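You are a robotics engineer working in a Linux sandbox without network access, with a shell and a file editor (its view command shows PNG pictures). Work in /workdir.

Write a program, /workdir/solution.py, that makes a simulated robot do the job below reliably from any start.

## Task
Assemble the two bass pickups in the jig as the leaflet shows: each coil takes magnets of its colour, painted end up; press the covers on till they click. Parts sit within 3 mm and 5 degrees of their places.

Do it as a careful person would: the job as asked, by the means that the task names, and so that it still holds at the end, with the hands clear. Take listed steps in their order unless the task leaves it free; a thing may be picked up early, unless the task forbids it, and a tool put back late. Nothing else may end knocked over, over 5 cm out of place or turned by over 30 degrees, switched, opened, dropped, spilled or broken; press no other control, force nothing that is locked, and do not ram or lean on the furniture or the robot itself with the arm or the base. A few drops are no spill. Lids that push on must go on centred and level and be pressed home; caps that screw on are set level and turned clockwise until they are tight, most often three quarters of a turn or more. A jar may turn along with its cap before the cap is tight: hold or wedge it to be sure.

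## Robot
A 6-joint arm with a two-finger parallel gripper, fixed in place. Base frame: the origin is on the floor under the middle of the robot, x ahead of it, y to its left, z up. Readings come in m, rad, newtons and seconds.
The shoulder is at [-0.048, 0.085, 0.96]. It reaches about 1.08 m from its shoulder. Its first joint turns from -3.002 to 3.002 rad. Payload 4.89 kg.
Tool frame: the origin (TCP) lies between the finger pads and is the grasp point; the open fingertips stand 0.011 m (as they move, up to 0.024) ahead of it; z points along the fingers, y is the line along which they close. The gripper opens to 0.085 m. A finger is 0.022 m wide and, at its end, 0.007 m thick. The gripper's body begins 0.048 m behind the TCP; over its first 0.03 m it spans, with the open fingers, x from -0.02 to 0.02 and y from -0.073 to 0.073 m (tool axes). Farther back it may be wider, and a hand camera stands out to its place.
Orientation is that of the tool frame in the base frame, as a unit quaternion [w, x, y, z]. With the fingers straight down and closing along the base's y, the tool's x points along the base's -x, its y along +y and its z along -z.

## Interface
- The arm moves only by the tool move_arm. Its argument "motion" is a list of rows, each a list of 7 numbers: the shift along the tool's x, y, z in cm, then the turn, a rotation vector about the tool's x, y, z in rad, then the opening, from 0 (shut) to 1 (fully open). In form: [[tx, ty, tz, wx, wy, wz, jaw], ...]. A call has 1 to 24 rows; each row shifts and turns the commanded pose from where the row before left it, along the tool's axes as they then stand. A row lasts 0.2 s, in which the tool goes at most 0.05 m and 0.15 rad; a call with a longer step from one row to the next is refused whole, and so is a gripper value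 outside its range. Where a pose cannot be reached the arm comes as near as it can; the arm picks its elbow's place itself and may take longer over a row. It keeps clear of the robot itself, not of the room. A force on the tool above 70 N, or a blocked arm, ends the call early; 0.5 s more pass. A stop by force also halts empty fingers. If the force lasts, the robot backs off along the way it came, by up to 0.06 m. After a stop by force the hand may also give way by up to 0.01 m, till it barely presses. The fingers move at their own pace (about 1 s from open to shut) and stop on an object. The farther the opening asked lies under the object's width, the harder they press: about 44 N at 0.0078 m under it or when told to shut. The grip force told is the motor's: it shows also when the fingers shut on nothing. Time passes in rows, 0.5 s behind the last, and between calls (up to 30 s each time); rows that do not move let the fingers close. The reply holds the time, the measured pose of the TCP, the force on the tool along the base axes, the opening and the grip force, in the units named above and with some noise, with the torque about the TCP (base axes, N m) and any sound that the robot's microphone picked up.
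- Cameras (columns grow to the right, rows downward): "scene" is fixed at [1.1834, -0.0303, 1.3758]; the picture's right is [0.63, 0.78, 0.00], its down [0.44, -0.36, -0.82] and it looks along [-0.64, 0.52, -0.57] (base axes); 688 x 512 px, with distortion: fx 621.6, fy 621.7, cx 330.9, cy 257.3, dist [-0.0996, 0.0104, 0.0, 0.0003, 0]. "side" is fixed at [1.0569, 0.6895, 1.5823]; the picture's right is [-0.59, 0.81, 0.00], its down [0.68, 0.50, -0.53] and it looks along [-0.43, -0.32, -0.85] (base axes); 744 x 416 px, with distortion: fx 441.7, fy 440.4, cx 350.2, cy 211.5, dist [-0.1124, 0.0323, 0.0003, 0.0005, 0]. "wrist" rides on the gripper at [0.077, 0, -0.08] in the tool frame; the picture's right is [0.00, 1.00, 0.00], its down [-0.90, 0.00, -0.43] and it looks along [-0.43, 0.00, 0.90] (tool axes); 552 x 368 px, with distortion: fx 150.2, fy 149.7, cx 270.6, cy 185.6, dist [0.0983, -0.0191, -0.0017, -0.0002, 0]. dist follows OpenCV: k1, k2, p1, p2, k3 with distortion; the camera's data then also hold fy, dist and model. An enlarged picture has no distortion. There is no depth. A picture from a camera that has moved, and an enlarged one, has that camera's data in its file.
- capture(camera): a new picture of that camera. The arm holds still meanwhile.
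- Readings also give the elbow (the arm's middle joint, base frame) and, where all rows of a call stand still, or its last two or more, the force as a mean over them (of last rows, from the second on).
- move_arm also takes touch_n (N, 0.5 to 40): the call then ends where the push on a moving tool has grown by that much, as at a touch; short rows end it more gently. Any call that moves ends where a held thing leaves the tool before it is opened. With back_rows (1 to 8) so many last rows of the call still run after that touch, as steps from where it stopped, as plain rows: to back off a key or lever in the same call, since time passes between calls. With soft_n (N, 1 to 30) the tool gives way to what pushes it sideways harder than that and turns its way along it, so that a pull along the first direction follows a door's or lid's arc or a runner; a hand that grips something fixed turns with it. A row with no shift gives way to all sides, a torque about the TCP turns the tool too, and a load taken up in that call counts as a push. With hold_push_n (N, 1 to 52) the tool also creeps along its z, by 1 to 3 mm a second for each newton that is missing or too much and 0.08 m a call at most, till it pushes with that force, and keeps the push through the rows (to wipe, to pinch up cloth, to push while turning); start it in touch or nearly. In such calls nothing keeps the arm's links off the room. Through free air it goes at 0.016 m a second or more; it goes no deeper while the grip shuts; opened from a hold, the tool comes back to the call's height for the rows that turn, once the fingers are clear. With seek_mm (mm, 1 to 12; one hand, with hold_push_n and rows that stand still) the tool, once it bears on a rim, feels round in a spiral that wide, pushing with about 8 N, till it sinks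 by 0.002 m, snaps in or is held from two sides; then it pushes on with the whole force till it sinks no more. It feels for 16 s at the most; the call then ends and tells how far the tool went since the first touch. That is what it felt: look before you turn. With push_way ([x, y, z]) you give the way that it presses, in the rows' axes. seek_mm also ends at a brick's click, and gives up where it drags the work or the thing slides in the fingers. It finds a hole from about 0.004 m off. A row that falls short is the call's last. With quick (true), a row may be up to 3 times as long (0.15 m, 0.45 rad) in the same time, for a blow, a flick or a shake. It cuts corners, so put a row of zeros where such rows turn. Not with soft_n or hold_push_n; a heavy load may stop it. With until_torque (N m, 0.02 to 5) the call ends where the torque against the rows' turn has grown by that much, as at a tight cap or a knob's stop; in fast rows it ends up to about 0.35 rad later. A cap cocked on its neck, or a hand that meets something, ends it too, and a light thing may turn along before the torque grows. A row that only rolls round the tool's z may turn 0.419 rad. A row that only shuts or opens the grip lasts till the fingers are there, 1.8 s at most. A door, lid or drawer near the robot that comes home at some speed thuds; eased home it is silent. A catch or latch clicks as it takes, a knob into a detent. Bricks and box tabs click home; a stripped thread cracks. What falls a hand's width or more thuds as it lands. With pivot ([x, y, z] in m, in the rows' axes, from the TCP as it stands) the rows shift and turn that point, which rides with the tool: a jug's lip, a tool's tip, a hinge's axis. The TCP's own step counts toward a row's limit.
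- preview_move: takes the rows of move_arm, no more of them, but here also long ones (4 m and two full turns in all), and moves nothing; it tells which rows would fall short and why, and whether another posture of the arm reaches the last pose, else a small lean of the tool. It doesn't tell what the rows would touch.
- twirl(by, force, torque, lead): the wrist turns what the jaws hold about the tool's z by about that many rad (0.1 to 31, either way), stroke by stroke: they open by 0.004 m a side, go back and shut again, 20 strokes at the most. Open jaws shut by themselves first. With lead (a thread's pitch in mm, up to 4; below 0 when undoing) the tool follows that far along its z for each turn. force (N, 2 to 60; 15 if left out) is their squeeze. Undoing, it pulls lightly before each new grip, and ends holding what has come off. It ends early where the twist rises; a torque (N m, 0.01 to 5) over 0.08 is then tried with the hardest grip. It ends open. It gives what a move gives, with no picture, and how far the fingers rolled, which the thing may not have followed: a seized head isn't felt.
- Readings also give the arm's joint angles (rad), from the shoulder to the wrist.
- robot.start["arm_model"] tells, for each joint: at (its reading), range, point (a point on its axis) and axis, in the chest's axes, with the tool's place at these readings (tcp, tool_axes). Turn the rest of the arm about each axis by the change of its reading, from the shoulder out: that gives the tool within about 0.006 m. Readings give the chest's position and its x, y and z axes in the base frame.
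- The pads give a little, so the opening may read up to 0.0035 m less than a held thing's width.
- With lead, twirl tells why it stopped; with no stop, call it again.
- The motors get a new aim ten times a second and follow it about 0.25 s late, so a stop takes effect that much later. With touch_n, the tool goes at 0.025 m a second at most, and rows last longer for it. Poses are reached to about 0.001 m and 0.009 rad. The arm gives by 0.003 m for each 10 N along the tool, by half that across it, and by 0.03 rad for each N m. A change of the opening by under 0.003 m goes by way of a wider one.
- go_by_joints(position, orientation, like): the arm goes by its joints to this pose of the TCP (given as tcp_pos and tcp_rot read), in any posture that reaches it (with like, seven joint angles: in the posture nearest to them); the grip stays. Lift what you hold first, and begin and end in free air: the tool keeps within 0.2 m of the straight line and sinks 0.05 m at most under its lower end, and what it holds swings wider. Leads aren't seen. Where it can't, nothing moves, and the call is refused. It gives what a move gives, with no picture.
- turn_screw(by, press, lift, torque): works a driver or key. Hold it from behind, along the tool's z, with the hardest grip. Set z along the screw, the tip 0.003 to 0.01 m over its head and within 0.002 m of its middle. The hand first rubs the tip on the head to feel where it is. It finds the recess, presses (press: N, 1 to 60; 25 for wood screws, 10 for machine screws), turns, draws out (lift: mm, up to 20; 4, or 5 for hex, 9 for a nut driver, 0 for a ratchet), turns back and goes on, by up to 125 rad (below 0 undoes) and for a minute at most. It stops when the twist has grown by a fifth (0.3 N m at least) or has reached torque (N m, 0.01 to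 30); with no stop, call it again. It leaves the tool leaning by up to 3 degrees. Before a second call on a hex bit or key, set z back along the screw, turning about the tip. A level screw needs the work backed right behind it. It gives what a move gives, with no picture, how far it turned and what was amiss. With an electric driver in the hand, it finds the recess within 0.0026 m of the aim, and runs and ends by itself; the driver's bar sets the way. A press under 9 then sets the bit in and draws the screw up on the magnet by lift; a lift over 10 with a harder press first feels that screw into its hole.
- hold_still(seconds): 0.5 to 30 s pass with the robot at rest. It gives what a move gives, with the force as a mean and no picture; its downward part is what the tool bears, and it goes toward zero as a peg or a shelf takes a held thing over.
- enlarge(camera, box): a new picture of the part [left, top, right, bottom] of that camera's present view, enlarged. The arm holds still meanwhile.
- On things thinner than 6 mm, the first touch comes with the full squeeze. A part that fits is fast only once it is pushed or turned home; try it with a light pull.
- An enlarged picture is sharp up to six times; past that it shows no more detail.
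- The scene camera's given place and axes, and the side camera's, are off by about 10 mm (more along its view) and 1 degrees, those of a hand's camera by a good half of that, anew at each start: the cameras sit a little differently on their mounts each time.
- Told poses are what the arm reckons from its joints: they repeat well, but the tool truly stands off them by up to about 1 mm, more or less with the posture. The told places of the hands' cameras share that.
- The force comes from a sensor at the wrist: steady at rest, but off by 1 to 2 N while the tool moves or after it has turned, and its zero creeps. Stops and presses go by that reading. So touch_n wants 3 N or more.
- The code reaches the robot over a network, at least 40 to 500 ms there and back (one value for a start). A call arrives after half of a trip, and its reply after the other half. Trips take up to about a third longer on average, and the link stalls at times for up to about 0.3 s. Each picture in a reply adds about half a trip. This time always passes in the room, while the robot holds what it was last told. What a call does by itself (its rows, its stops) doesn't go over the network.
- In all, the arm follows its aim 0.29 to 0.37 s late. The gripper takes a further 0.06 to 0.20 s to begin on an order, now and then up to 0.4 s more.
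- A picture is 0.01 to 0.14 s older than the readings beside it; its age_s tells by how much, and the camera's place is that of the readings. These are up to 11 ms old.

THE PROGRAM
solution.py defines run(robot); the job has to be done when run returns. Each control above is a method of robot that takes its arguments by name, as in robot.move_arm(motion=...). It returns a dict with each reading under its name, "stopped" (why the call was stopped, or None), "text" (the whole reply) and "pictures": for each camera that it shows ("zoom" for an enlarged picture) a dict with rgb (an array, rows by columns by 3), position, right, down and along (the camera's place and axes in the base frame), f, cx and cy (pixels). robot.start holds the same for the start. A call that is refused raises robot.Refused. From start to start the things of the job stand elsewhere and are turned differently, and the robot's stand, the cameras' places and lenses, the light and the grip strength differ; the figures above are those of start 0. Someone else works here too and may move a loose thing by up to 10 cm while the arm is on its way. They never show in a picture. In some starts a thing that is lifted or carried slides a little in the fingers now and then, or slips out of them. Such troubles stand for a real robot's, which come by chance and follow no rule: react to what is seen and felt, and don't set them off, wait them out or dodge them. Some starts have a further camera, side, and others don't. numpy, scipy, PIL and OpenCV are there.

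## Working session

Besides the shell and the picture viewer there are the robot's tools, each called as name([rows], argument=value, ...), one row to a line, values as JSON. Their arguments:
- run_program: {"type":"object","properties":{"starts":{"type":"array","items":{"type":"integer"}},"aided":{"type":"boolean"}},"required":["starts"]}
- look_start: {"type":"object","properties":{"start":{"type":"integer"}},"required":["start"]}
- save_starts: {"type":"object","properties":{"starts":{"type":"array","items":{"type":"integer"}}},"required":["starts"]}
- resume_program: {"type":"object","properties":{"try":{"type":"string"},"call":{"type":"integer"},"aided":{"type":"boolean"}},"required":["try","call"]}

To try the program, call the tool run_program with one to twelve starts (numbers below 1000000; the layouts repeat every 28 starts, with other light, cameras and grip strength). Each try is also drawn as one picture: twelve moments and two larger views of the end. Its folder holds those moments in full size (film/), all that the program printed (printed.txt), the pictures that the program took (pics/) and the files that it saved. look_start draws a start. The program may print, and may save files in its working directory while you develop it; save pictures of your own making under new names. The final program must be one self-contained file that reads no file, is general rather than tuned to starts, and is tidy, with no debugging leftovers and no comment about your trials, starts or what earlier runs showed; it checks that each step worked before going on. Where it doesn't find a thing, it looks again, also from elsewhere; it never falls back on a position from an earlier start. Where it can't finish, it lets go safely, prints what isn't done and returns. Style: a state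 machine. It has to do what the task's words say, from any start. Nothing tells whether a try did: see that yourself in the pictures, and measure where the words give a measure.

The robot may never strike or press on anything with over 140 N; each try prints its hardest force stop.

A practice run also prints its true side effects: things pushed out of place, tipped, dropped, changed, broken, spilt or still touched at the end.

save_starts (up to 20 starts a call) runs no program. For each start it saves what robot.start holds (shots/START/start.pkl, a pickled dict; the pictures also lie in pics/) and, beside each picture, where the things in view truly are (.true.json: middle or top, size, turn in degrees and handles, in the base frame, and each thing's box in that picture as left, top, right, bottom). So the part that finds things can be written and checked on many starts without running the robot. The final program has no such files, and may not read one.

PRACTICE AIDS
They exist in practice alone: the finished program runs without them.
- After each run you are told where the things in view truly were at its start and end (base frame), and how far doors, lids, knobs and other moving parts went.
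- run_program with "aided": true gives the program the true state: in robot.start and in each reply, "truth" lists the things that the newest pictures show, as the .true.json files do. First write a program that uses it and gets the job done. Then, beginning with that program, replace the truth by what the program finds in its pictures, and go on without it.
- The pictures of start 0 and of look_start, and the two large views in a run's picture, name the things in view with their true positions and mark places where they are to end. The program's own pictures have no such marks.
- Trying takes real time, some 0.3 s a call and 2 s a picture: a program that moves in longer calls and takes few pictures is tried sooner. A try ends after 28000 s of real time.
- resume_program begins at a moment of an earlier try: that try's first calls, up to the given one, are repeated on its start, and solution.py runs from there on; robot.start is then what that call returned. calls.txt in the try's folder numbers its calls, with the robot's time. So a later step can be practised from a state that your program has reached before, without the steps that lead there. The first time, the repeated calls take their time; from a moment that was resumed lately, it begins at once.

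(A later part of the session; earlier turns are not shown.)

```bash
cd /workdir && ls && wc -l src/* && cat src/60_job.py
```

```text
build.sh
dev
final.sh
pics
runs
shots
solution.py
src
start0
  188 src/10_geometry.py
  281 src/20_fit.py
  279 src/30_find.py
  184 src/40_arm.py
  207 src/50_plan.py
  384 src/60_job.py
 1523 total
# ---------------------------------------------------------------- the job

@dataclass(eq=False)
class Step:
    """One part to be fitted; place is its pose in the jig."""
    kind: str
    colour: str
    seat: str
    place: np.ndarray
    done: bool = False
    tries: int = 0


def leaflet_steps():
    steps = [Step("coil", seat, seat, shift(0, SEAT_Y[seat], 0)) for seat in COLOURS]
    steps += [Step("magnet", seat, seat, shift(x, SEAT_Y[seat], 2)) for seat in COLOURS for x in HOLES_X]
    return steps + [Step("cover", COVER_OF[seat], seat, shift(0, SEAT_Y[seat], 3)) for seat in COLOURS]


def shows_in_place(view, step, place):
    """Whether a view from above shows the step's part at its place."""
    def share_in_coil_colour(points):
        return (strength(sample(view.rgb, view.project(placed(place, points))[None]), step.seat) > 0.1).mean()

    if step.kind == "magnet":
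        return share_in_coil_colour(np.vstack([ring(radius, z) for radius in (1, 2, 3) for z in (15.5, 19)])) > 0.9
    if step.kind == "cover" and share_in_coil_colour(box(range(-40, 41, 4), (-8, 8), (HEIGHT["cover"],))) > 0.3:
        return False
    outlines = [contour for contour in contours(step.kind, step.colour) if not contour.hole]
    found = fit(outlines, place, [view], (3, 3, 1, 0.02, 0.02, 0.05), (3, 1.5, 0.7))
    error = difference(place, found.pose)
    log("  review", step.colour, step.kind, error[:3], found.support)
    return found.support > 0.5 and np.linalg.norm(error[:2]) < 1.8 and abs(error[5]) < 0.03


# Heading and lean of the tool, and where the jig then lies in the tool frame.
CALIBRATION_VIEWS = ((0.5, 0.0, (45, 0, 190)), (-1.2, -0.4, (40, 0, 90)), (-0.3, -0.35, (35, 0, 90)),
                     (0.0, 0.0, (50, 70, 110)), (0.0, 0.0, (20, 0, 75)), (0.0, 0.0, (50, -70, 110)),
                     (0.0, 0.4, (50, 0, 110)), (1.5, -0.3, (35, -45, 100)), (3.1, 0.0, (20, 0, 75)),
                     (2.9, 0.4, (40, 0, 80)), (1.6, 0.0, (50, 80, 150)), (1.6, 0.0, (50, -80, 150)))
# Spots to look at, from the jig, and the tool's heading; the second lot is for a part that is missing.
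SURVEY_SPOTS = ((170, 60, 1.57), (170, -130, 1.57), (10, -130, 1.57),
                (-150, -130, 1.57), (-150, 60, 1.57), (10, 60, 1.57))
SEARCH_SPOTS = ((-120, 110, 0.3), (-280, 110, 0.3), (-280, -200, 0.3), (-60, -220, 0.3), (120, -220, 0.3),
                (300, -150, 0.3), (300, 110, 0.3), (120, 110, 0.3), (60, -40, 0.3))
# How high over its place a part first meets the pins, the hole's rim or the coil.
ENTRY = {"coil": PIN_HEIGHT, "magnet": 13.5, "cover": 12.5}
CARRY_HEIGHT = 50.0
SQUEEZE = 8.5
MOST_TRIES = 30


class Job:
    """The state machine: each state is a method that returns the next one, or None at the end."""

    def __init__(self, robot):
        self.robot = robot
        self.arm = Arm(robot)
        self.steps = leaflet_steps()
        self.step = self.steps[0]
        self.jig = self.terrain = None
        self.calibrated = False
        self.loose = []
        self.blocked = []
        self.part = self.plan = self.held = self.failed = None

    def run(self):
        state = self.locate_jig
        while state is not None:
            if self.step.tries > MOST_TRIES and state in (self.choose, self.recover):
                state = self.finish
            try:
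                state = state()
            except (Trouble, self.robot.Refused) as trouble:
                print(f"{state.__name__}: {trouble}")
                self.step.tries += 1
                self.failed, state = state, self.recover

    # -------- helpers

    @property
    def table(self):
        return self.jig[2, 3] - SEAT_HEIGHT

    @property
    def place(self):
        return self.jig @ self.step.place

    @property
    def holding(self):
        return self.held is not None and self.arm.width > self.plan.grip.width - SQUEEZE / 2

    def fitted(self):
        return [Part(step.kind, step.colour, self.jig @ step.place) for step in self.steps if step.done]

    def planner(self, part):
        return Planner(self.arm, self.terrain, part, [p for p in self.loose if p is not part] + self.fitted())

    def candidates(self):
        return [part for part in self.loose if (part.kind, part.colour) == (self.step.kind, self.step.colour)]

    def travel(self, goal):
        """Up, across above everything low, and down to the goal; a leaning hand is raised upright on the way."""
        arm = self.arm
        load = hand_points(round(arm.opening))
        if self.held is not None:
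            load = np.vstack([load, placed(self.held, bulk(self.part.kind))])

        def too_low(pose):
            wrist = arm.reach.wrist_points(pose)[:, 2].min()
            return max(self.table + CARRY_HEIGHT - min(placed(pose, load)[:, 2].min(), wrist + 20), 0)

        stations = [arm.aim] + [tool_pose(pose[:3, 3], heading(pose)) for pose in (arm.aim, goal)
                                if tilt(pose) < np.pi - 0.3 and np.linalg.norm(difference(arm.aim, goal)[3:]) > 0.3]
        stations = [arm.within_reach(shift(z=too_low(pose)) @ pose) for pose in stations + [goal]]
        rise = max(too_low(pose) for start, end in zip(stations, stations[1:]) for pose in arm.way(start, end, 45))
        arm.go(*(arm.within_reach(shift(z=rise) @ pose) for pose in stations), goal,
               rest=2, pace=45 if self.held is None else 25)

    def look_at_table(self, spots):
        views = []
        for x, y, yaw in spots:
            spot = self.jig @ level_pose((x, y, -SEAT_HEIGHT), yaw)
            self.travel(self.arm.within_reach(spot @ FINGERS_DOWN @ shift(-52, 0, -200)))
            views.append(self.arm.picture(placed(spot, box((-135, 135), (-190, 190), (0,)))))
        return views

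    def plan_grasp(self, part, steadiness=1.0):
        return self.planner(part).grasp(self.blocked, 20 + 3 * self.step.tries, steadiness)

    def tool_for_place(self):
        return Planner(self.arm, self.terrain, self.part, []).fitting(self.place, self.held, self.arm.width)

    def let_go(self):
        self.arm.grip(self.plan.grip.width + 6)
        self.held = None

    # -------- states

    def locate_jig(self):
        """Finds the jig roughly, in any camera; after a miss, from another pose of the arm."""
        arm = self.arm
        if self.step.tries:
            swing = (0.7, 0.1, 1.3)[self.step.tries % 3]
            arm.go(tool_pose(arm.reach.shoulder + (550 * np.cos(swing), 550 * np.sin(swing), 150), swing), rest=2)
        for camera in self.robot.start["pictures"]:
            picture = self.robot.capture(camera=camera)["pictures"][camera]
            found = find_jig(View(picture, white_balance(picture)))
            if found is not None:
                self.jig = level_pose(found.pose[:3, 3], heading(found.pose))
                return self.calibrate
        raise Trouble("no camera shows the jig")

    def calibrate(self):
        """Looks at the jig from all round, which tells its pose and how the hand's camera sits."""
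        arm = self.arm
        sightings = []
        for yaw, lean, offset in CALIBRATION_VIEWS:
            pose = arm.within_reach(tool_pose(self.jig[:3, 3], yaw, lean) @ inverse(shift(*offset)))
            arm.go(shift(z=max(pose[2, 3] - arm.aim[2, 3], 0)) @ arm.aim, pose, rest=2)
            if arm.gains is None:
                arm.picture(self.jig[:3, 3] + ring(200, 0))
            sighting = find_jig(arm.picture(self.jig[:3, 3] + ring(86 if sightings else 125, 0)))
            if sighting is not None:
                sightings.append(sighting)
                self.jig = sighting.pose
            elif not sightings:
                raise Trouble("the jig is not under the hand")
        arm.mount, self.jig, scatter = calibrate(arm.mount, sightings)
        log("cal", len(sightings), self.jig[:3, 3], heading(self.jig) * 1000, scatter, arm.mount[:3, 3])
        if len(sightings) < 7 or scatter > 0.7:
            raise Trouble("the views of the jig are too few or disagree")
        self.calibrated = True
        return self.survey

    def survey(self):
        """Finds the loose parts and what stands round them."""
        self.arm.opening = APPROACH_OPENING["magnet"]
        wanted = {(step.kind, step.colour) for step in self.steps if not step.done}
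        views = []
        for spots in (SURVEY_SPOTS, SEARCH_SPOTS):
            views += self.look_at_table(spots)
            self.loose, self.terrain = find_kit(views, self.jig, sorted(wanted), self.fitted())
            log("survey", len(views), "; ".join(f"{p.name} {p.middle.round().astype(int)} {p.support:.2f} {np.degrees(tilt(p.pose)):.0f}" for p in self.loose))
            if len(self.loose) >= sum(not step.done for step in self.steps) and self.candidates():
                break
        if not self.candidates():
            self.step.tries += MOST_TRIES // 3
            raise Trouble(f"no loose {self.step.colour} {self.step.kind} is in sight")
        return self.choose

    def choose(self):
        """Takes the leaflet's next step and the part for it that is easiest to get."""
        if all(step.done for step in self.steps):
            return self.finish
        self.step = next(step for step in self.steps if not step.done)
        self.step.tries += 1
        if not self.candidates():
            return self.survey
        options = [(self.plan_grasp(part), part) for part in self.candidates()]
        options = [(plan, part) for plan, part in options if plan is not None]
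        if not options:
            raise Trouble(f"no {self.step.colour} {self.step.kind} is within reach")
        self.plan, self.part = min(options, key=lambda pair: pair[0].cost + 100 * (pair[1].attitude != "upright"))
        log("choose", self.part.name, self.part.middle, "cost", self.plan.cost, "yaw", heading(self.plan.tool), "lean", np.degrees(np.arcsin(self.plan.tool[2, :2])), self.part.attitude, self.plan.grip.only_shifts, self.plan.opening)
        return self.examine

    def examine(self):
        """Measures the part from close by and from two sides, the last time right over the grasp."""
        arm, part = self.arm, self.part
        arm.opening = self.plan.opening
        views = []
        for pose in (self.planner(part).side_view(self.plan), self.plan.over(HOVER)):
            self.travel(arm.within_reach(pose))
            views.append(arm.picture(around(part.points, 14)))
        seen = find_again(views, part, self.terrain)
        if seen is None:
            raise Trouble(f"the {part.name} is not where it was")
        log("examine", seen.middle - part.middle, "foot", seen.points[:, 2].min() - self.table, "tilt", tilt(seen.pose), seen.support)
        part.pose = level_pose(seen.pose[:3, 3], heading(seen.pose)) if tilt(seen.pose) < 0.04 else seen.pose
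        self.plan = self.plan_grasp(part, steadiness=20)
        if self.plan is None:
            raise Trouble(f"the {part.name} is out of reach")
        return self.grasp

    def grasp(self):
        """Lowers the fingers round the part, feeling for anything in their way, and shuts them."""
        arm, part, plan = self.arm, self.part, self.plan
        arm.opening = plan.opening
        if np.linalg.norm(difference(arm.aim, plan.tool)[3:]) > 0.3:
            self.travel(plan.over(HOVER))
        arm.go(plan.over(HOVER), plan.over(20))
        self.blocked.append(plan.tool)
        if arm.feel(plan.over(-3 * plan.grip.from_ground), 5, pace=4):
            short = arm.pose[2, 3] - plan.tool[2, 3]
            log(" touched early", short)
            if short > (3 if plan.grip.from_ground else 5.5):
                raise Trouble("the fingers met something on their way down")
            arm.move(shift(z=0.9) @ arm.aim)
        arm.grip(plan.grip.width - SQUEEZE)
        if abs(arm.width - plan.grip.width) > 3:
            raise Trouble(f"the fingers did not close on the {part.name}")
        self.blocked.clear()
        # The pads centre the part and turn it square to them; other misses stay.
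        self.held = motion(difference(arm.pose, plan.tool) * (1, 0, 1, 0, 1, 0)) @ plan.grip.held
        log("grasp", arm.width, arm.reading["grip_force"], arm.force, "held", self.held[:3, 3])
        return self.carry if part.attitude == "upright" else self.set_down

    def carry(self):
        """Brings the part over its place and sees how it now sits in the fingers."""
        arm, part = self.arm, self.part
        self.travel(shift(z=ENTRY[part.kind] + 14) @ self.tool_for_place())
        pose = arm.pose @ self.held
        view = arm.picture(around(placed(pose, bulk(part.kind)), 10))
        found = find_in_hand(view, part, pose)
        seen = inverse(arm.pose) @ found.pose
        log(" inhand", seen[:3, 3] - self.held[:3, 3], self.held[:3, :3] @ difference(self.held, seen)[3:] * 57.3, found.support, arm.width)
        show(view, found)
        if not self.holding or found.support < 0.5:
            raise Trouble(f"the {part.name} is not seen in the fingers")
        slide = difference(self.held, seen)
        if part.kind != "magnet" or np.linalg.norm(slide[:3]) > 1.2 or np.linalg.norm(slide[3:]) > 0.03:
            self.held = seen
        if np.linalg.norm(slide[:3]) > 1.2 or np.linalg.norm(slide[3:]) > 0.02: log("SLIDE", part.name, slide * [1, 1, 1, 57.3, 57.3, 57.3], found.support)
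        return self.insert

    def insert(self):
        """Lowers the part into place; where it catches, pushes and then feels round for the way in."""
        arm, kind = self.arm, self.part.kind
        tool = self.tool_for_place()
        ends = placed(self.held, [(side * LENGTH[kind] / 2, 0, 0) for side in (-1, 1)])
        home = 0.0
        if kind == "magnet":
            fingertips = placed(tool, hand_points(round(arm.width)))[:, 2].min()
            home = np.clip(self.place[2, 3] + ENTRY[kind] + 2 - fingertips, 2, ENTRY[kind] - 4)

        def height():
            return arm.pose[2, 3] - tool[2, 3] - home

        arm.heard = ""
        arm.settle(shift(z=ENTRY[kind] + 2.5) @ tool, ends)
        log(" settled", (placed(arm.pose, ends) - placed(tool, ends)).mean(0), arm.force)
        touched = arm.feel(shift(z=home - 0.5) @ tool, 6, pace=1.5)
        log(" down", touched, (placed(arm.pose, ends) - placed(tool, ends)).mean(0), height())
        if kind != "magnet" or height() > 1.5:
            arm.push(10)
            log(" push", height(), arm.force)
        if height() > 2 and "snap" not in arm.heard:
            arm.push(14, seek_mm=3)
            log(" SEEK", height(), (placed(arm.pose, ends) - placed(tool, ends)).mean(0), arm.force)
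        if height() > (4 if kind == "cover" else 2) and "snap" not in arm.heard:
            raise Trouble(f"the {self.part.name} does not go in")
        self.let_go()
        self.loose.remove(self.part)
        return self.press

    def press(self):
        """Presses the part home with the fingertips; the height at which they stop tells whether it is."""
        arm, kind = self.arm, self.step.kind
        top = self.place @ shift(z=HEIGHT[kind])
        opening = 13.0 if kind == "cover" else 0.5
        yaw = np.pi * round((heading(arm.aim) - heading(top)) / np.pi)
        goal = top @ tool_pose(UP * tip_depth(opening), yaw)
        self.travel(shift(z=11) @ goal)
        arm.grip(opening)
        if not arm.feel(shift(z=-3) @ goal, 4, pace=2):
            raise Trouble(f"the {self.step.colour} {kind} is not under the fingers")
        log(" touch", arm.pose[2, 3] - goal[2, 3])
        for force in (20, 35, 48) if kind == "cover" else (8,):
            arm.push(force)
            if "snap" in arm.heard:
                break
        proud = arm.pose[2, 3] - goal[2, 3]
        log(" pressed", force, proud, arm.heard)
        arm.move(shift(z=11) @ goal)
        if abs(proud) > 1.8:
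            raise Trouble(f"the {self.step.colour} {kind} is {proud:.1f} mm off its height")
        self.step.done = True
        return self.review

    def review(self):
        """Checks by eye, if in doubt from a second side, which parts are in place."""
        due = [step for step in self.steps if step.kind == self.step.kind and not step.done]
        capped = [step.seat for step in self.steps if step.kind == "cover" and (step.done or step is self.step)]
        missing = due + [step for step in self.steps if step.done and (step.kind == "cover" or step.seat not in capped)]
        for yaw in (np.pi / 2, 0):
            self.travel(self.arm.within_reach(self.jig @ tool_pose(UP * 90, yaw) @ shift(x=-60)))
            view = self.arm.picture(placed(self.jig, box((-70, 70), (-60, 60), (0, 20))))
            missing = [step for step in missing if not shows_in_place(view, step, self.jig @ step.place)]
            lost = [step for step in missing if step.done]
            if not lost:
                break
            log(" REVIEW doubts", [(s.colour, s.kind) for s in lost])
        for step in lost:
            step.done = False
        if lost:
            raise Trouble(f"a {lost[0].colour} {lost[0].kind} is not seen in its place")
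        fallen_in = [step for step in due if step not in missing]
        if fallen_in and self.failed != self.press:
            self.step = fallen_in[0]
            return self.press
        return self.choose

    def set_down(self):
        """Puts the held part on a free spot of the table, if possible nearer to upright, to be taken anew."""
        arm, part, grip = self.arm, self.part, self.plan.grip
        spot, tool = self.planner(part).set_down(grip, self.held)
        self.travel(shift(z=12) @ tool)
        touched = arm.feel(shift(z=-4) @ tool, 3.5, pace=1.5)
        part.pose = spot @ grip.after
        log("set down", part.middle, part.attitude, touched, arm.pose[2, 3] - tool[2, 3], "yaw", heading(tool), "lean", np.degrees(np.arcsin(tool[2, :2])))
        self.let_go()
        arm.go(arm.aim @ shift(z=-16), pace=4)
        return self.choose

    def recover(self):
        """Frees the hand after a setback and forgets where the loose parts were."""
        arm = self.arm
        if not self.calibrated:
            return self.locate_jig
        arm.send([arm.row()] * 3)
        if self.holding:
            return self.set_down
        self.held = None
        arm.grip(min(arm.width + 5, FULL_OPENING))
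        self.loose = []
        return self.review

    def finish(self):
        """Lets go of anything still held, takes the hand clear and tells what is left to do."""
        arm = self.arm
        try:
            if self.holding:
                arm.feel(shift(z=self.table - arm.aim[2, 3]) @ arm.aim, 4, pace=4)
                self.let_go()
            arm.move(arm.within_reach(shift(z=100) @ arm.aim))
        except (Trouble, self.robot.Refused) as trouble:
            print(f"finish: {trouble}")
        left = [f"{step.colour} {step.kind}" for step in self.steps if not step.done]
        print("Not fitted: " + ", ".join(left) if left else "Both pickups are assembled.")


def run(robot):
    Job(robot).run()
```

```bash
cd /workdir && cat src/10_geometry.py src/20_fit.py
```

```text
"""Assembles two bass pickups in their jig: coils, then pole magnets, then covers.

Lengths are in mm and angles in rad. A pose is a 4 x 4 matrix in the base frame.
"""
from dataclasses import dataclass
from functools import lru_cache

import cv2
import numpy as np
from scipy import ndimage
from scipy.optimize import least_squares
from scipy.spatial.transform import Rotation

# ---------------------------------------------------------------- poses

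UP = np.array([0.0, 0.0, 1.0])
FINGERS_DOWN = np.diag([-1.0, 1.0, -1.0, 1.0])


def shift(x=0.0, y=0.0, z=0.0):
    pose = np.eye(4)
    pose[:3, 3] = x, y, z
    return pose


def turn(x=0.0, y=0.0, z=0.0):
    pose = np.eye(4)
    pose[:3, :3] = cv2.Rodrigues(np.array([x, y, z], float))[0]
    return pose


def motion(six):
    return shift(*six[:3]) @ turn(*six[3:])


def inverse(pose):
    return np.linalg.inv(pose)


def difference(a, b):
    """Shift and rotation vector that lead from pose a to pose b, in the axes of a."""
    step = inverse(a) @ b
    return np.r_[step[:3, 3], Rotation.from_matrix(step[:3, :3]).as_rotvec()]


def placed(pose, points):
    return np.asarray(points, float) @ pose[:3, :3].T + pose[:3, 3]


def wrapped(angle, period=2 * np.pi):
    return (angle + period / 2) % period - period / 2


def heading(pose):
    """Turn about the vertical, read from the y axis, which stays level when the tool leans."""
    return np.arctan2(-pose[0, 1], pose[1, 1])


def tilt(pose):
    return np.arccos(np.clip(pose[2, 2], -1, 1))


def level_pose(position, yaw=0.0):
    return shift(*position) @ turn(z=yaw)


def tool_pose(position, yaw, lean=0.0):
    """Fingers down; a positive lean raises the hand camera's side."""
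    return level_pose(position, yaw) @ FINGERS_DOWN @ turn(y=lean)


# ---------------------------------------------------------------- shapes

def ring(radius, z, x=0.0, count=36):
    t = np.arange(count) * 2 * np.pi / count
    return np.c_[x + radius * np.cos(t), radius * np.sin(t), np.full(count, z)]


def slab(length, width, corner, bottom, top, y=0.0):
    """Corner points of a block with rounded upright edges."""
    points = []
    for quarter, (sx, sy) in enumerate(((1, 1), (-1, 1), (-1, -1), (1, -1))):
        for t in (np.linspace(0, 1, 5) + quarter) * np.pi / 2:
            points += [(sx * (length / 2 - corner) + corner * np.cos(t),
                        sy * (width / 2 - corner) + corner * np.sin(t) + y, z) for z in (bottom, top)]
    return np.array(points)


def box(xs, ys, zs):
    return np.array([(x, y, z) for x in xs for y in ys for z in zs], float)


def around(points, margin):
    return np.vstack([points + offset for offset in ring(margin, 0, count=8)])


@dataclass
class Contour:
    """A convex body or a hole whose outline shows in a picture; behind is a body that may hide it."""
    points: np.ndarray
    tone: str
    hole: bool = False
    behind: np.ndarray = None


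COLOURS = ("blue", "red")
COVER_OF = {"blue": "cream", "red": "black"}
SEAT_Y = {"blue": 36.0, "red": -36.0}
SEAT_HEIGHT = 20.0
PLATE_SIZE = (150.0, 130.0)
PLATE_HEIGHT = 13.0
PIN_HEIGHT = 8.5
HOLES_X = (-28.5, -9.5, 9.5, 28.5)
MAGNET_RADIUS = 4.75
HEIGHT = {"coil": 15.5, "magnet": 19.0, "cover": 15.8}
LENGTH = {"coil": 114.0, "magnet": 9.5, "cover": 93.9}
WIDTH = {"coil": 27.0, "magnet": 9.5, "cover": 26.3}
TOP_WIDTH = {"coil": 21.0, "cover": 26.3}
ATTITUDES = ("upright", "lying", "inverted")

# The jig's origin lies between the tops of its seats, a part's in the middle of its underside.
JIG = [Contour(slab(120, 20.1, 0.5, -7.0, -0.4, SEAT_Y[colour]), colour) for colour in COLOURS]
MAGNET_CAP = np.vstack([ring(4.75, 14.95), ring(4.75, 18.4), ring(4.15, 19)])
MAGNET_BODY = np.vstack([ring(4.15, 0), ring(4.75, 0.6), ring(4.75, 14.95)])


@lru_cache(None)
def contours(kind, colour):
    if kind == "magnet":
        return [Contour(MAGNET_CAP, colour, behind=MAGNET_BODY), Contour(MAGNET_BODY, "any", behind=MAGNET_CAP)]
    top = HEIGHT[kind]
    if kind == "coil":
        base, winding = slab(114, 27.05, 6, 0, 2), slab(90, 19, 8, 2, top - 2)
        flange = slab(88, 21.05, 4, top - 1.95, top)
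        return ([Contour(flange, colour, behind=np.vstack([base, winding])),
                 Contour(base, "black", behind=np.vstack([flange, winding]))]
                + [Contour(ring(4.87, top, x), "shade", hole=True) for x in HOLES_X])
    inside = "shade" if colour == "cream" else "any"
    return ([Contour(slab(93.9, 26.35, 3.9, 0, top), colour), Contour(slab(90, 22.4, 2, 0, 0), inside, hole=True)]
            + [Contour(ring(5.13, top, x), inside, hole=True) for x in HOLES_X])


def bulk(kind):
    """Points whose hull holds the whole part."""
    if kind == "magnet":
        return np.vstack([MAGNET_CAP, MAGNET_BODY])
    return slab(LENGTH[kind], WIDTH[kind], 4, 0, HEIGHT[kind])


def resting(kind, rotation):
    """The pose of a part, turned like this, that rests on the origin."""
    middle = placed(rotation, (0, 0, HEIGHT[kind] / 2))
    return shift(-middle[0], -middle[1], -placed(rotation, bulk(kind))[:, 2].min()) @ rotation


def rest_pose(kind, attitude):
    angle = ATTITUDES.index(attitude) * np.pi / 2
    return resting(kind, turn(x=angle) if attitude == "lying" and kind != "magnet" else turn(y=angle))


FULL_OPENING = 85.0
FINGER_WIDTH = 22.0


def tip_depth(opening):
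    """How far the fingertips stand ahead of the TCP."""
    return float(np.interp(opening, (0, 10, 25, 42, 60, 85), (24.3, 24.3, 23.9, 22.3, 19.0, 11.0)))


# Blocks in the tool frame, as x, y and z ranges: palm, body, connector, camera and its bracket.
BODY_BOXES = [((-20, 20), (-40, 40), (-80, -48)), ((-38, 38), (-40, 40), (-190, -80)),
              ((-56, -32), (-18, 18), (-120, -74)), ((62, 90), (-16, 16), (-100, -68)),
              ((30, 101), (-16, 16), (-125, -87))]


def finger_boxes(opening):
    """The fingers and their links as blocks in the tool frame."""
    tip, half = tip_depth(opening), opening / 2
    blocks = []
    for side in (-1, 1):
        blocks += [((-11, 11), (side * half, side * (half + 7)), (tip - 38, tip)),
                   ((-8, 8), (side * half, side * (half + 14)), (tip - 45, tip - 7)),
                   ((-14, 14), (side * half, side * (half + 29)), (tip - 58, tip - 38)),
                   ((-20, 20), (side * 8, side * (half / 2 + 46)), (tip - 80, tip - 56)),
                   ((-20, 20), (side * 8, side * (half / 2 + 58)), (tip - 105, tip - 76))]
    return blocks


# ---------------------------------------------------------------- pictures

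TABLE_HUE = np.array([0.22, 0.11], np.float32)


def hue(rgb):
    """Blue against red and blue against green, as logarithms."""
    return np.log((rgb[..., 2:] + 6) / (rgb[..., :2] + 6))


def white_balance(picture):
    """Channel gains that give the blue-grey table, the commonest bluish thing, its usual hue."""
    rgb = cv2.GaussianBlur(np.asarray(picture["rgb"], np.float32), (0, 0), 1.5).reshape(-1, 3)
    hues = hue(rgb[(rgb[:, 2] > 50) & (rgb[:, 2] < 190)])
    hues = hues[(hues[:, 0] > 0.04) & (hues[:, 0] < 0.6) & (hues[:, 1] > 0)]
    if len(hues) < 2000:
        return np.ones(3, np.float32)
    return np.r_[np.exp(np.median(hues, 0) - TABLE_HUE), 1].astype(np.float32)


class View:
    """A picture without distortion or colour cast, and the pose of the camera that took it."""

    def __init__(self, picture, gains, tool=None, mount=None, opening=FULL_OPENING):
        self.f = picture["f"]
        self.centre = np.array([picture["cx"], picture["cy"]]) - 0.5
        rgb = np.asarray(picture["rgb"])
        if picture.get("dist") is not None:
            lens = np.array([[self.f, 0, self.centre[0]], [0, self.f, self.centre[1]], [0, 0, 1]])
            rgb = cv2.undistort(rgb, lens, np.asarray(picture["dist"], float))
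        self.rgb = rgb.astype(np.float32) * gains
        self.tool, self.opening = tool, opening
        self.hidden = np.zeros(rgb.shape[:2], np.uint8)
        self.camera = camera_pose(picture)
        if tool is not None:
            self.remount(mount)

    def remount(self, mount):
        self.camera = self.tool @ mount
        self.hidden[:] = 0
        for block in finger_boxes(self.opening):
            self.hide(placed(self.tool, box(*block)))

    def hide(self, points):
        cv2.fillConvexPoly(self.hidden, self.hull(points), 1)

    def hull(self, points):
        return cv2.convexHull(np.clip(self.project(points), -9000, 9000).round().astype(np.int32))

    def project(self, points):
        return project(self.camera, self.f, self.centre, points)

    def on_plane(self, pixels, z):
        """Where the rays through these pixels meet the level plane at height z."""
        flat = (np.atleast_2d(pixels) - self.centre) / self.f
        rays = np.c_[flat, np.ones(len(flat))] @ self.camera[:3, :3].T
        return self.camera[:3, 3] + rays * ((z - self.camera[2, 3]) / np.minimum(rays[:, 2:], -1e-3))

    def scale(self, point):
        """Pixels for each mm at this point."""
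        return self.f / max((point - self.camera[:3, 3]) @ self.camera[:3, 2], 1.0)

    def shows(self, pixels, hidden=None):
        rows, columns = self.hidden.shape
        u, v = pixels[..., 0].round().astype(int), pixels[..., 1].round().astype(int)
        inside = (u >= 1) & (u < columns - 1) & (v >= 1) & (v < rows - 1)
        hidden = self.hidden if hidden is None else hidden
        return inside & (hidden[np.clip(v, 0, rows - 1), np.clip(u, 0, columns - 1)] == 0)


def camera_pose(picture):
    pose = shift(*(np.asarray(picture["position"]) * 1000))
    pose[:3, :3] = Rotation.from_matrix(np.c_[picture["right"], picture["down"], picture["along"]]).as_matrix()
    return pose


def project(camera, f, centre, points):
    local = (points - camera[:3, 3]) @ camera[:3, :3]
    return centre + f * local[..., :2] / np.maximum(local[..., 2:], 1.0)


def sample(image, pixels):
    pixels = pixels.astype(np.float32)
    return cv2.remap(image, pixels[..., 0], pixels[..., 1], cv2.INTER_LINEAR, borderMode=cv2.BORDER_REPLICATE)


def strength(rgb, tone):
    """How much each pixel has of a tone, in a measure that hardly depends on the light."""
    r, g, b = rgb[..., 0], rgb[..., 1], rgb[..., 2]
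    if tone == "red":
        return (r - g - np.abs(g - b)) / (r + g + 30)
    if tone == "blue":
        return (b - r) / (b + r + 20)
    if tone == "cream":
        return (g - b) / (g + b + 20) * 2
    if tone == "black":
        return -np.log(rgb.max(-1) + 10) / 2
    return -np.sqrt(rgb.max(-1)) / 10


# ---------------------------------------------------------------- fitting shapes to edges

@dataclass
class Marks:
    """Outline points of a shape, and the pixels and directions of the edges found for them."""
    view: View
    points: np.ndarray
    pixels: np.ndarray
    normals: np.ndarray
    looked_for: int

    def misses(self, pose, camera=None):
        camera = self.view.camera if camera is None else camera
        drawn = project(camera, self.view.f, self.view.centre, placed(pose, self.points))
        return ((drawn - self.pixels) * self.normals).sum(1)


def outline(view, pose, contour):
    """Evenly spread points on the contour's outline, with their outward directions in the picture."""
    pixels = view.project(placed(pose, contour.points))
    first = cv2.convexHull(pixels.astype(np.float32), returnPoints=False)[:, 0]
    second = np.roll(first, -1)
    sides = pixels[second] - pixels[first]
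    lengths = np.linalg.norm(sides, axis=1) + 1e-9
    run = np.r_[0, np.cumsum(lengths)]
    stations = np.linspace(0, run[-1], int(np.clip(run[-1] / 4, 16, 250)), endpoint=False)
    k = np.searchsorted(run, stations, "right") - 1
    share = ((stations - run[k]) / lengths[k])[:, None]
    points = contour.points[first[k]] * (1 - share) + contour.points[second[k]] * share
    return points, np.c_[sides[k, 1], -sides[k, 0]] / lengths[k, None]


def find_edges(view, pose, contour, reach):
    """Searches across the contour's outline, up to reach pixels either way, for its edge."""
    points, normals = outline(view, pose, contour)
    pixels = view.project(placed(pose, points))
    hidden = view.hidden
    level = contour.points[:, 2].mean()
    eye = placed(inverse(pose), view.camera[:3, 3])[2]
    if contour.behind is not None and (eye > level) == (contour.behind[:, 2].mean() > level):
        hidden = cv2.fillConvexPoly(hidden.copy(), view.hull(placed(pose, contour.behind)), 1)
    seen = view.shows(pixels - 2 * normals, hidden) & view.shows(pixels + 3 * normals, hidden)
    if contour.hole:
        seen &= (eye - level) * (1 if level > 0 else -1) > 0.4 * np.linalg.norm(view.camera[:3, 3] - pose[:3, 3])
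    steps = np.arange(-round(2 * reach) - 6, round(2 * reach) + 7) / 2
    colours = sample(view.rgb, pixels[:, None] + normals[:, None] * steps[:, None])
    if contour.tone in ("any", "black"):
        colours = ndimage.gaussian_filter1d(colours, 0.7, axis=0, mode="wrap")
    if contour.tone == "any":
        slope = np.linalg.norm(ndimage.gaussian_filter1d(np.log(colours + 10), 2, axis=1, order=1), axis=2) / 2
    else:
        slope = -ndimage.gaussian_filter1d(strength(colours, contour.tone), 1.5, axis=1, order=1)
    near = np.exp(-0.5 * (steps / (1.5 * reach)) ** 2)
    rows = np.arange(len(points))
    best = (slope * near)[:, 6:-6].argmax(1) + 6
    across = colours[rows[:, None], best[:, None] + np.arange(-4, 5)]
    contrast = across[:, 0] - across[:, -1]
    inside = ((across - across[:, -1:]) * contrast[:, None]).sum(2) / ((contrast ** 2).sum(1)[:, None] + 1e-6)
    offsets = steps[best] + np.clip((inside.sum(1) - 4.5) / 2, -1.5, 1.5)
    found = seen & (slope[rows, best] > 0.014)
    return Marks(view, points[found], (pixels + normals * offsets[:, None])[found], normals[found], int(seen.sum()))


@dataclass
class Fit:
    """A fitted pose; shares tells how much of each visible body's outline, and of the holes', lies on an edge."""
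    pose: np.ndarray
    shares: np.ndarray
    marks: list

    @property
    def support(self):
        return (self.shares.mean() + self.shares.min()) / 2 if len(self.shares) else 0.0


def fit(shape, guess, views, slack, reaches=(4, 2, 1, 0.5)):
    """Moves a shape from its guessed pose until its outlines lie on the edges in the views.

    slack tells how far the guess may be off along and about the shape's own axes.
    """
    slack = np.maximum(np.asarray(slack, float), 1e-5)
    nudges = np.diag([1e-2] * 3 + [1e-4] * 3)
    change = np.zeros(6)
    for reach in reaches:
        pose = guess @ motion(change)
        spans = [max(reach * view.scale(pose[:3, 3]), 2.0) for view in views]
        marks = [[find_edges(view, pose, contour, span) for contour in shape] for view, span in zip(views, spans)]
        merged = [Marks(row[0].view, *(np.vstack([getattr(m, name) for m in row])
                                       for name in ("points", "pixels", "normals")), 0) for row in marks]
        spread = np.concatenate([np.full(len(m.points), max(span / 5, 0.5)) for m, span in zip(merged, spans)])

        def misses(six):
            moved = guess @ motion(six)
            return np.concatenate([m.misses(moved) for m in merged])

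        for widen in (4, 2, 1, 1):
            now = misses(change)
            slopes = np.stack([(misses(change + nudge) - now) / nudge.sum() for nudge in nudges], 1)
            weighted = slopes.T / ((widen * spread) ** 2 + now ** 2) / 4
            change -= np.linalg.solve(weighted @ slopes + np.diag(slack ** -2), weighted @ now + change / slack ** 2)
    pose = guess @ motion(change)
    hits = [[(np.abs(m.misses(pose)) < max(1.4, 0.3 * m.view.scale(pose[:3, 3]))).sum() for m in row] for row in marks]
    wanted = [[m.looked_for for m in row] for row in marks]
    groups = [0 if contour.hole else k + 1 for k, contour in enumerate(shape)]
    hits, wanted = np.bincount(groups, np.sum(hits, 0)), np.bincount(groups, np.sum(wanted, 0))
    return Fit(pose, hits[wanted > 7] / wanted[wanted > 7], merged)


def blobs(mask, least):
    """Outlines of the patches in a mask that have at least so many pixels."""
    found = cv2.findContours(mask.astype(np.uint8), cv2.RETR_EXTERNAL, cv2.CHAIN_APPROX_NONE)[0]
    return [c[:, 0].astype(float) for c in found if cv2.contourArea(c) + len(c) / 2 >= least]


def footprint(view, blob, z):
    """Middle, length, width and direction of a patch, taken to lie at height z."""
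    (x, y), (a, b), angle = cv2.minAreaRect(view.on_plane(blob, z)[:, :2].astype(np.float32))
    return np.array([x, y, z]), max(a, b), min(a, b), np.radians(angle + (90 if b > a else 0))


def mask(view, tone):
    """The pixels of a view that have a tone."""
    rgb = cv2.GaussianBlur(view.rgb, (0, 0), 0.7 if tone in COLOURS else 1.2)
    over_red, over_green = np.moveaxis(hue(rgb) - TABLE_HUE, -1, 0)
    redness, light = over_green - over_red, rgb.max(-1)
    if tone == "red":
        found = (redness > 0.5) & (over_green > -0.15 - 0.3 * redness)
    elif tone == "blue":
        found = (over_red > 0.2) & (over_green > 0.13)
    elif tone == "cream":
        found = (over_green < -0.24) & (redness < 0.28) & (light > 60)
    elif tone == "wood":
        found = (over_green < -0.4) & (redness > 0.28) & (light > 50)
    elif tone == "black":
        found = (light < 100) & (over_red < -0.1) & (over_red > -0.45)
    elif tone == "dark":
        found = (light < 100) & (over_red < -0.1)
    else:
        found = (np.abs(over_red) < 0.09) & (np.abs(over_green) < 0.06) & (light > 35)
    return found & (view.hidden == 0)


def find_jig(view):
    """The jig is a red and a blue bar side by side; their distance tells how far away they are."""
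    best = None
    blue_bars = blobs(mask(view, "blue"), 80)
    for red in blobs(mask(view, "red"), 80):
        for blue in blue_bars:
            below = view.camera[2, 3] - 100
            gap = np.linalg.norm(footprint(view, red, below)[0] - footprint(view, blue, below)[0])
            z = view.camera[2, 3] - 100 * (SEAT_Y["blue"] - SEAT_Y["red"]) / max(gap, 1e-3)
            bars = footprint(view, red, z), footprint(view, blue, z)
            across = bars[1][0] - bars[0][0]
            yaw = np.arctan2(-across[0], across[1])
            if 600 < z < 950 and all(100 < length < 145 and 12 < width < 40 and abs(wrapped(way - yaw, np.pi)) < 0.15
                                     for _, length, width, way in bars):
                guess = level_pose((bars[0][0] + bars[1][0]) / 2, yaw)
                found = fit(JIG, guess, [view], (20, 20, 20, 0.03, 0.03, 0.1), (6, 4, 2, 1, 0.5))
                if found.support > (0.62 if best is None else best.support):
                    best = found
    return best


def calibrate(mount, sightings):
    """The hand camera's true mount and the jig's pose, from fits of the jig in several views.

    The last unknown is how far, in pixels, the bright plate eats into the edges.
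    """
    first = level_pose(sightings[0].pose[:3, 3], heading(sightings[0].pose))
    marks = [sighting.marks[0] for sighting in sightings]
    slack = np.array([8, 8, 8, 0.02, 0.02, 0.02, 50, 50, 50, 0.0001, 0.0001, 0.1, 1])

    def misses(x):
        true_mount, jig = mount @ motion(x[:6]), first @ motion(x[6:12])
        return np.concatenate([m.misses(jig, m.view.tool @ true_mount) - x[12] for m in marks] + [x / slack])

    rough = least_squares(misses, np.zeros(len(slack)), x_scale=slack)
    fine = least_squares(misses, rough.x, x_scale=slack, loss="soft_l1", f_scale=0.7)
    return mount @ motion(fine.x[:6]), first @ motion(fine.x[6:12]), np.median(np.abs(fine.fun))
```

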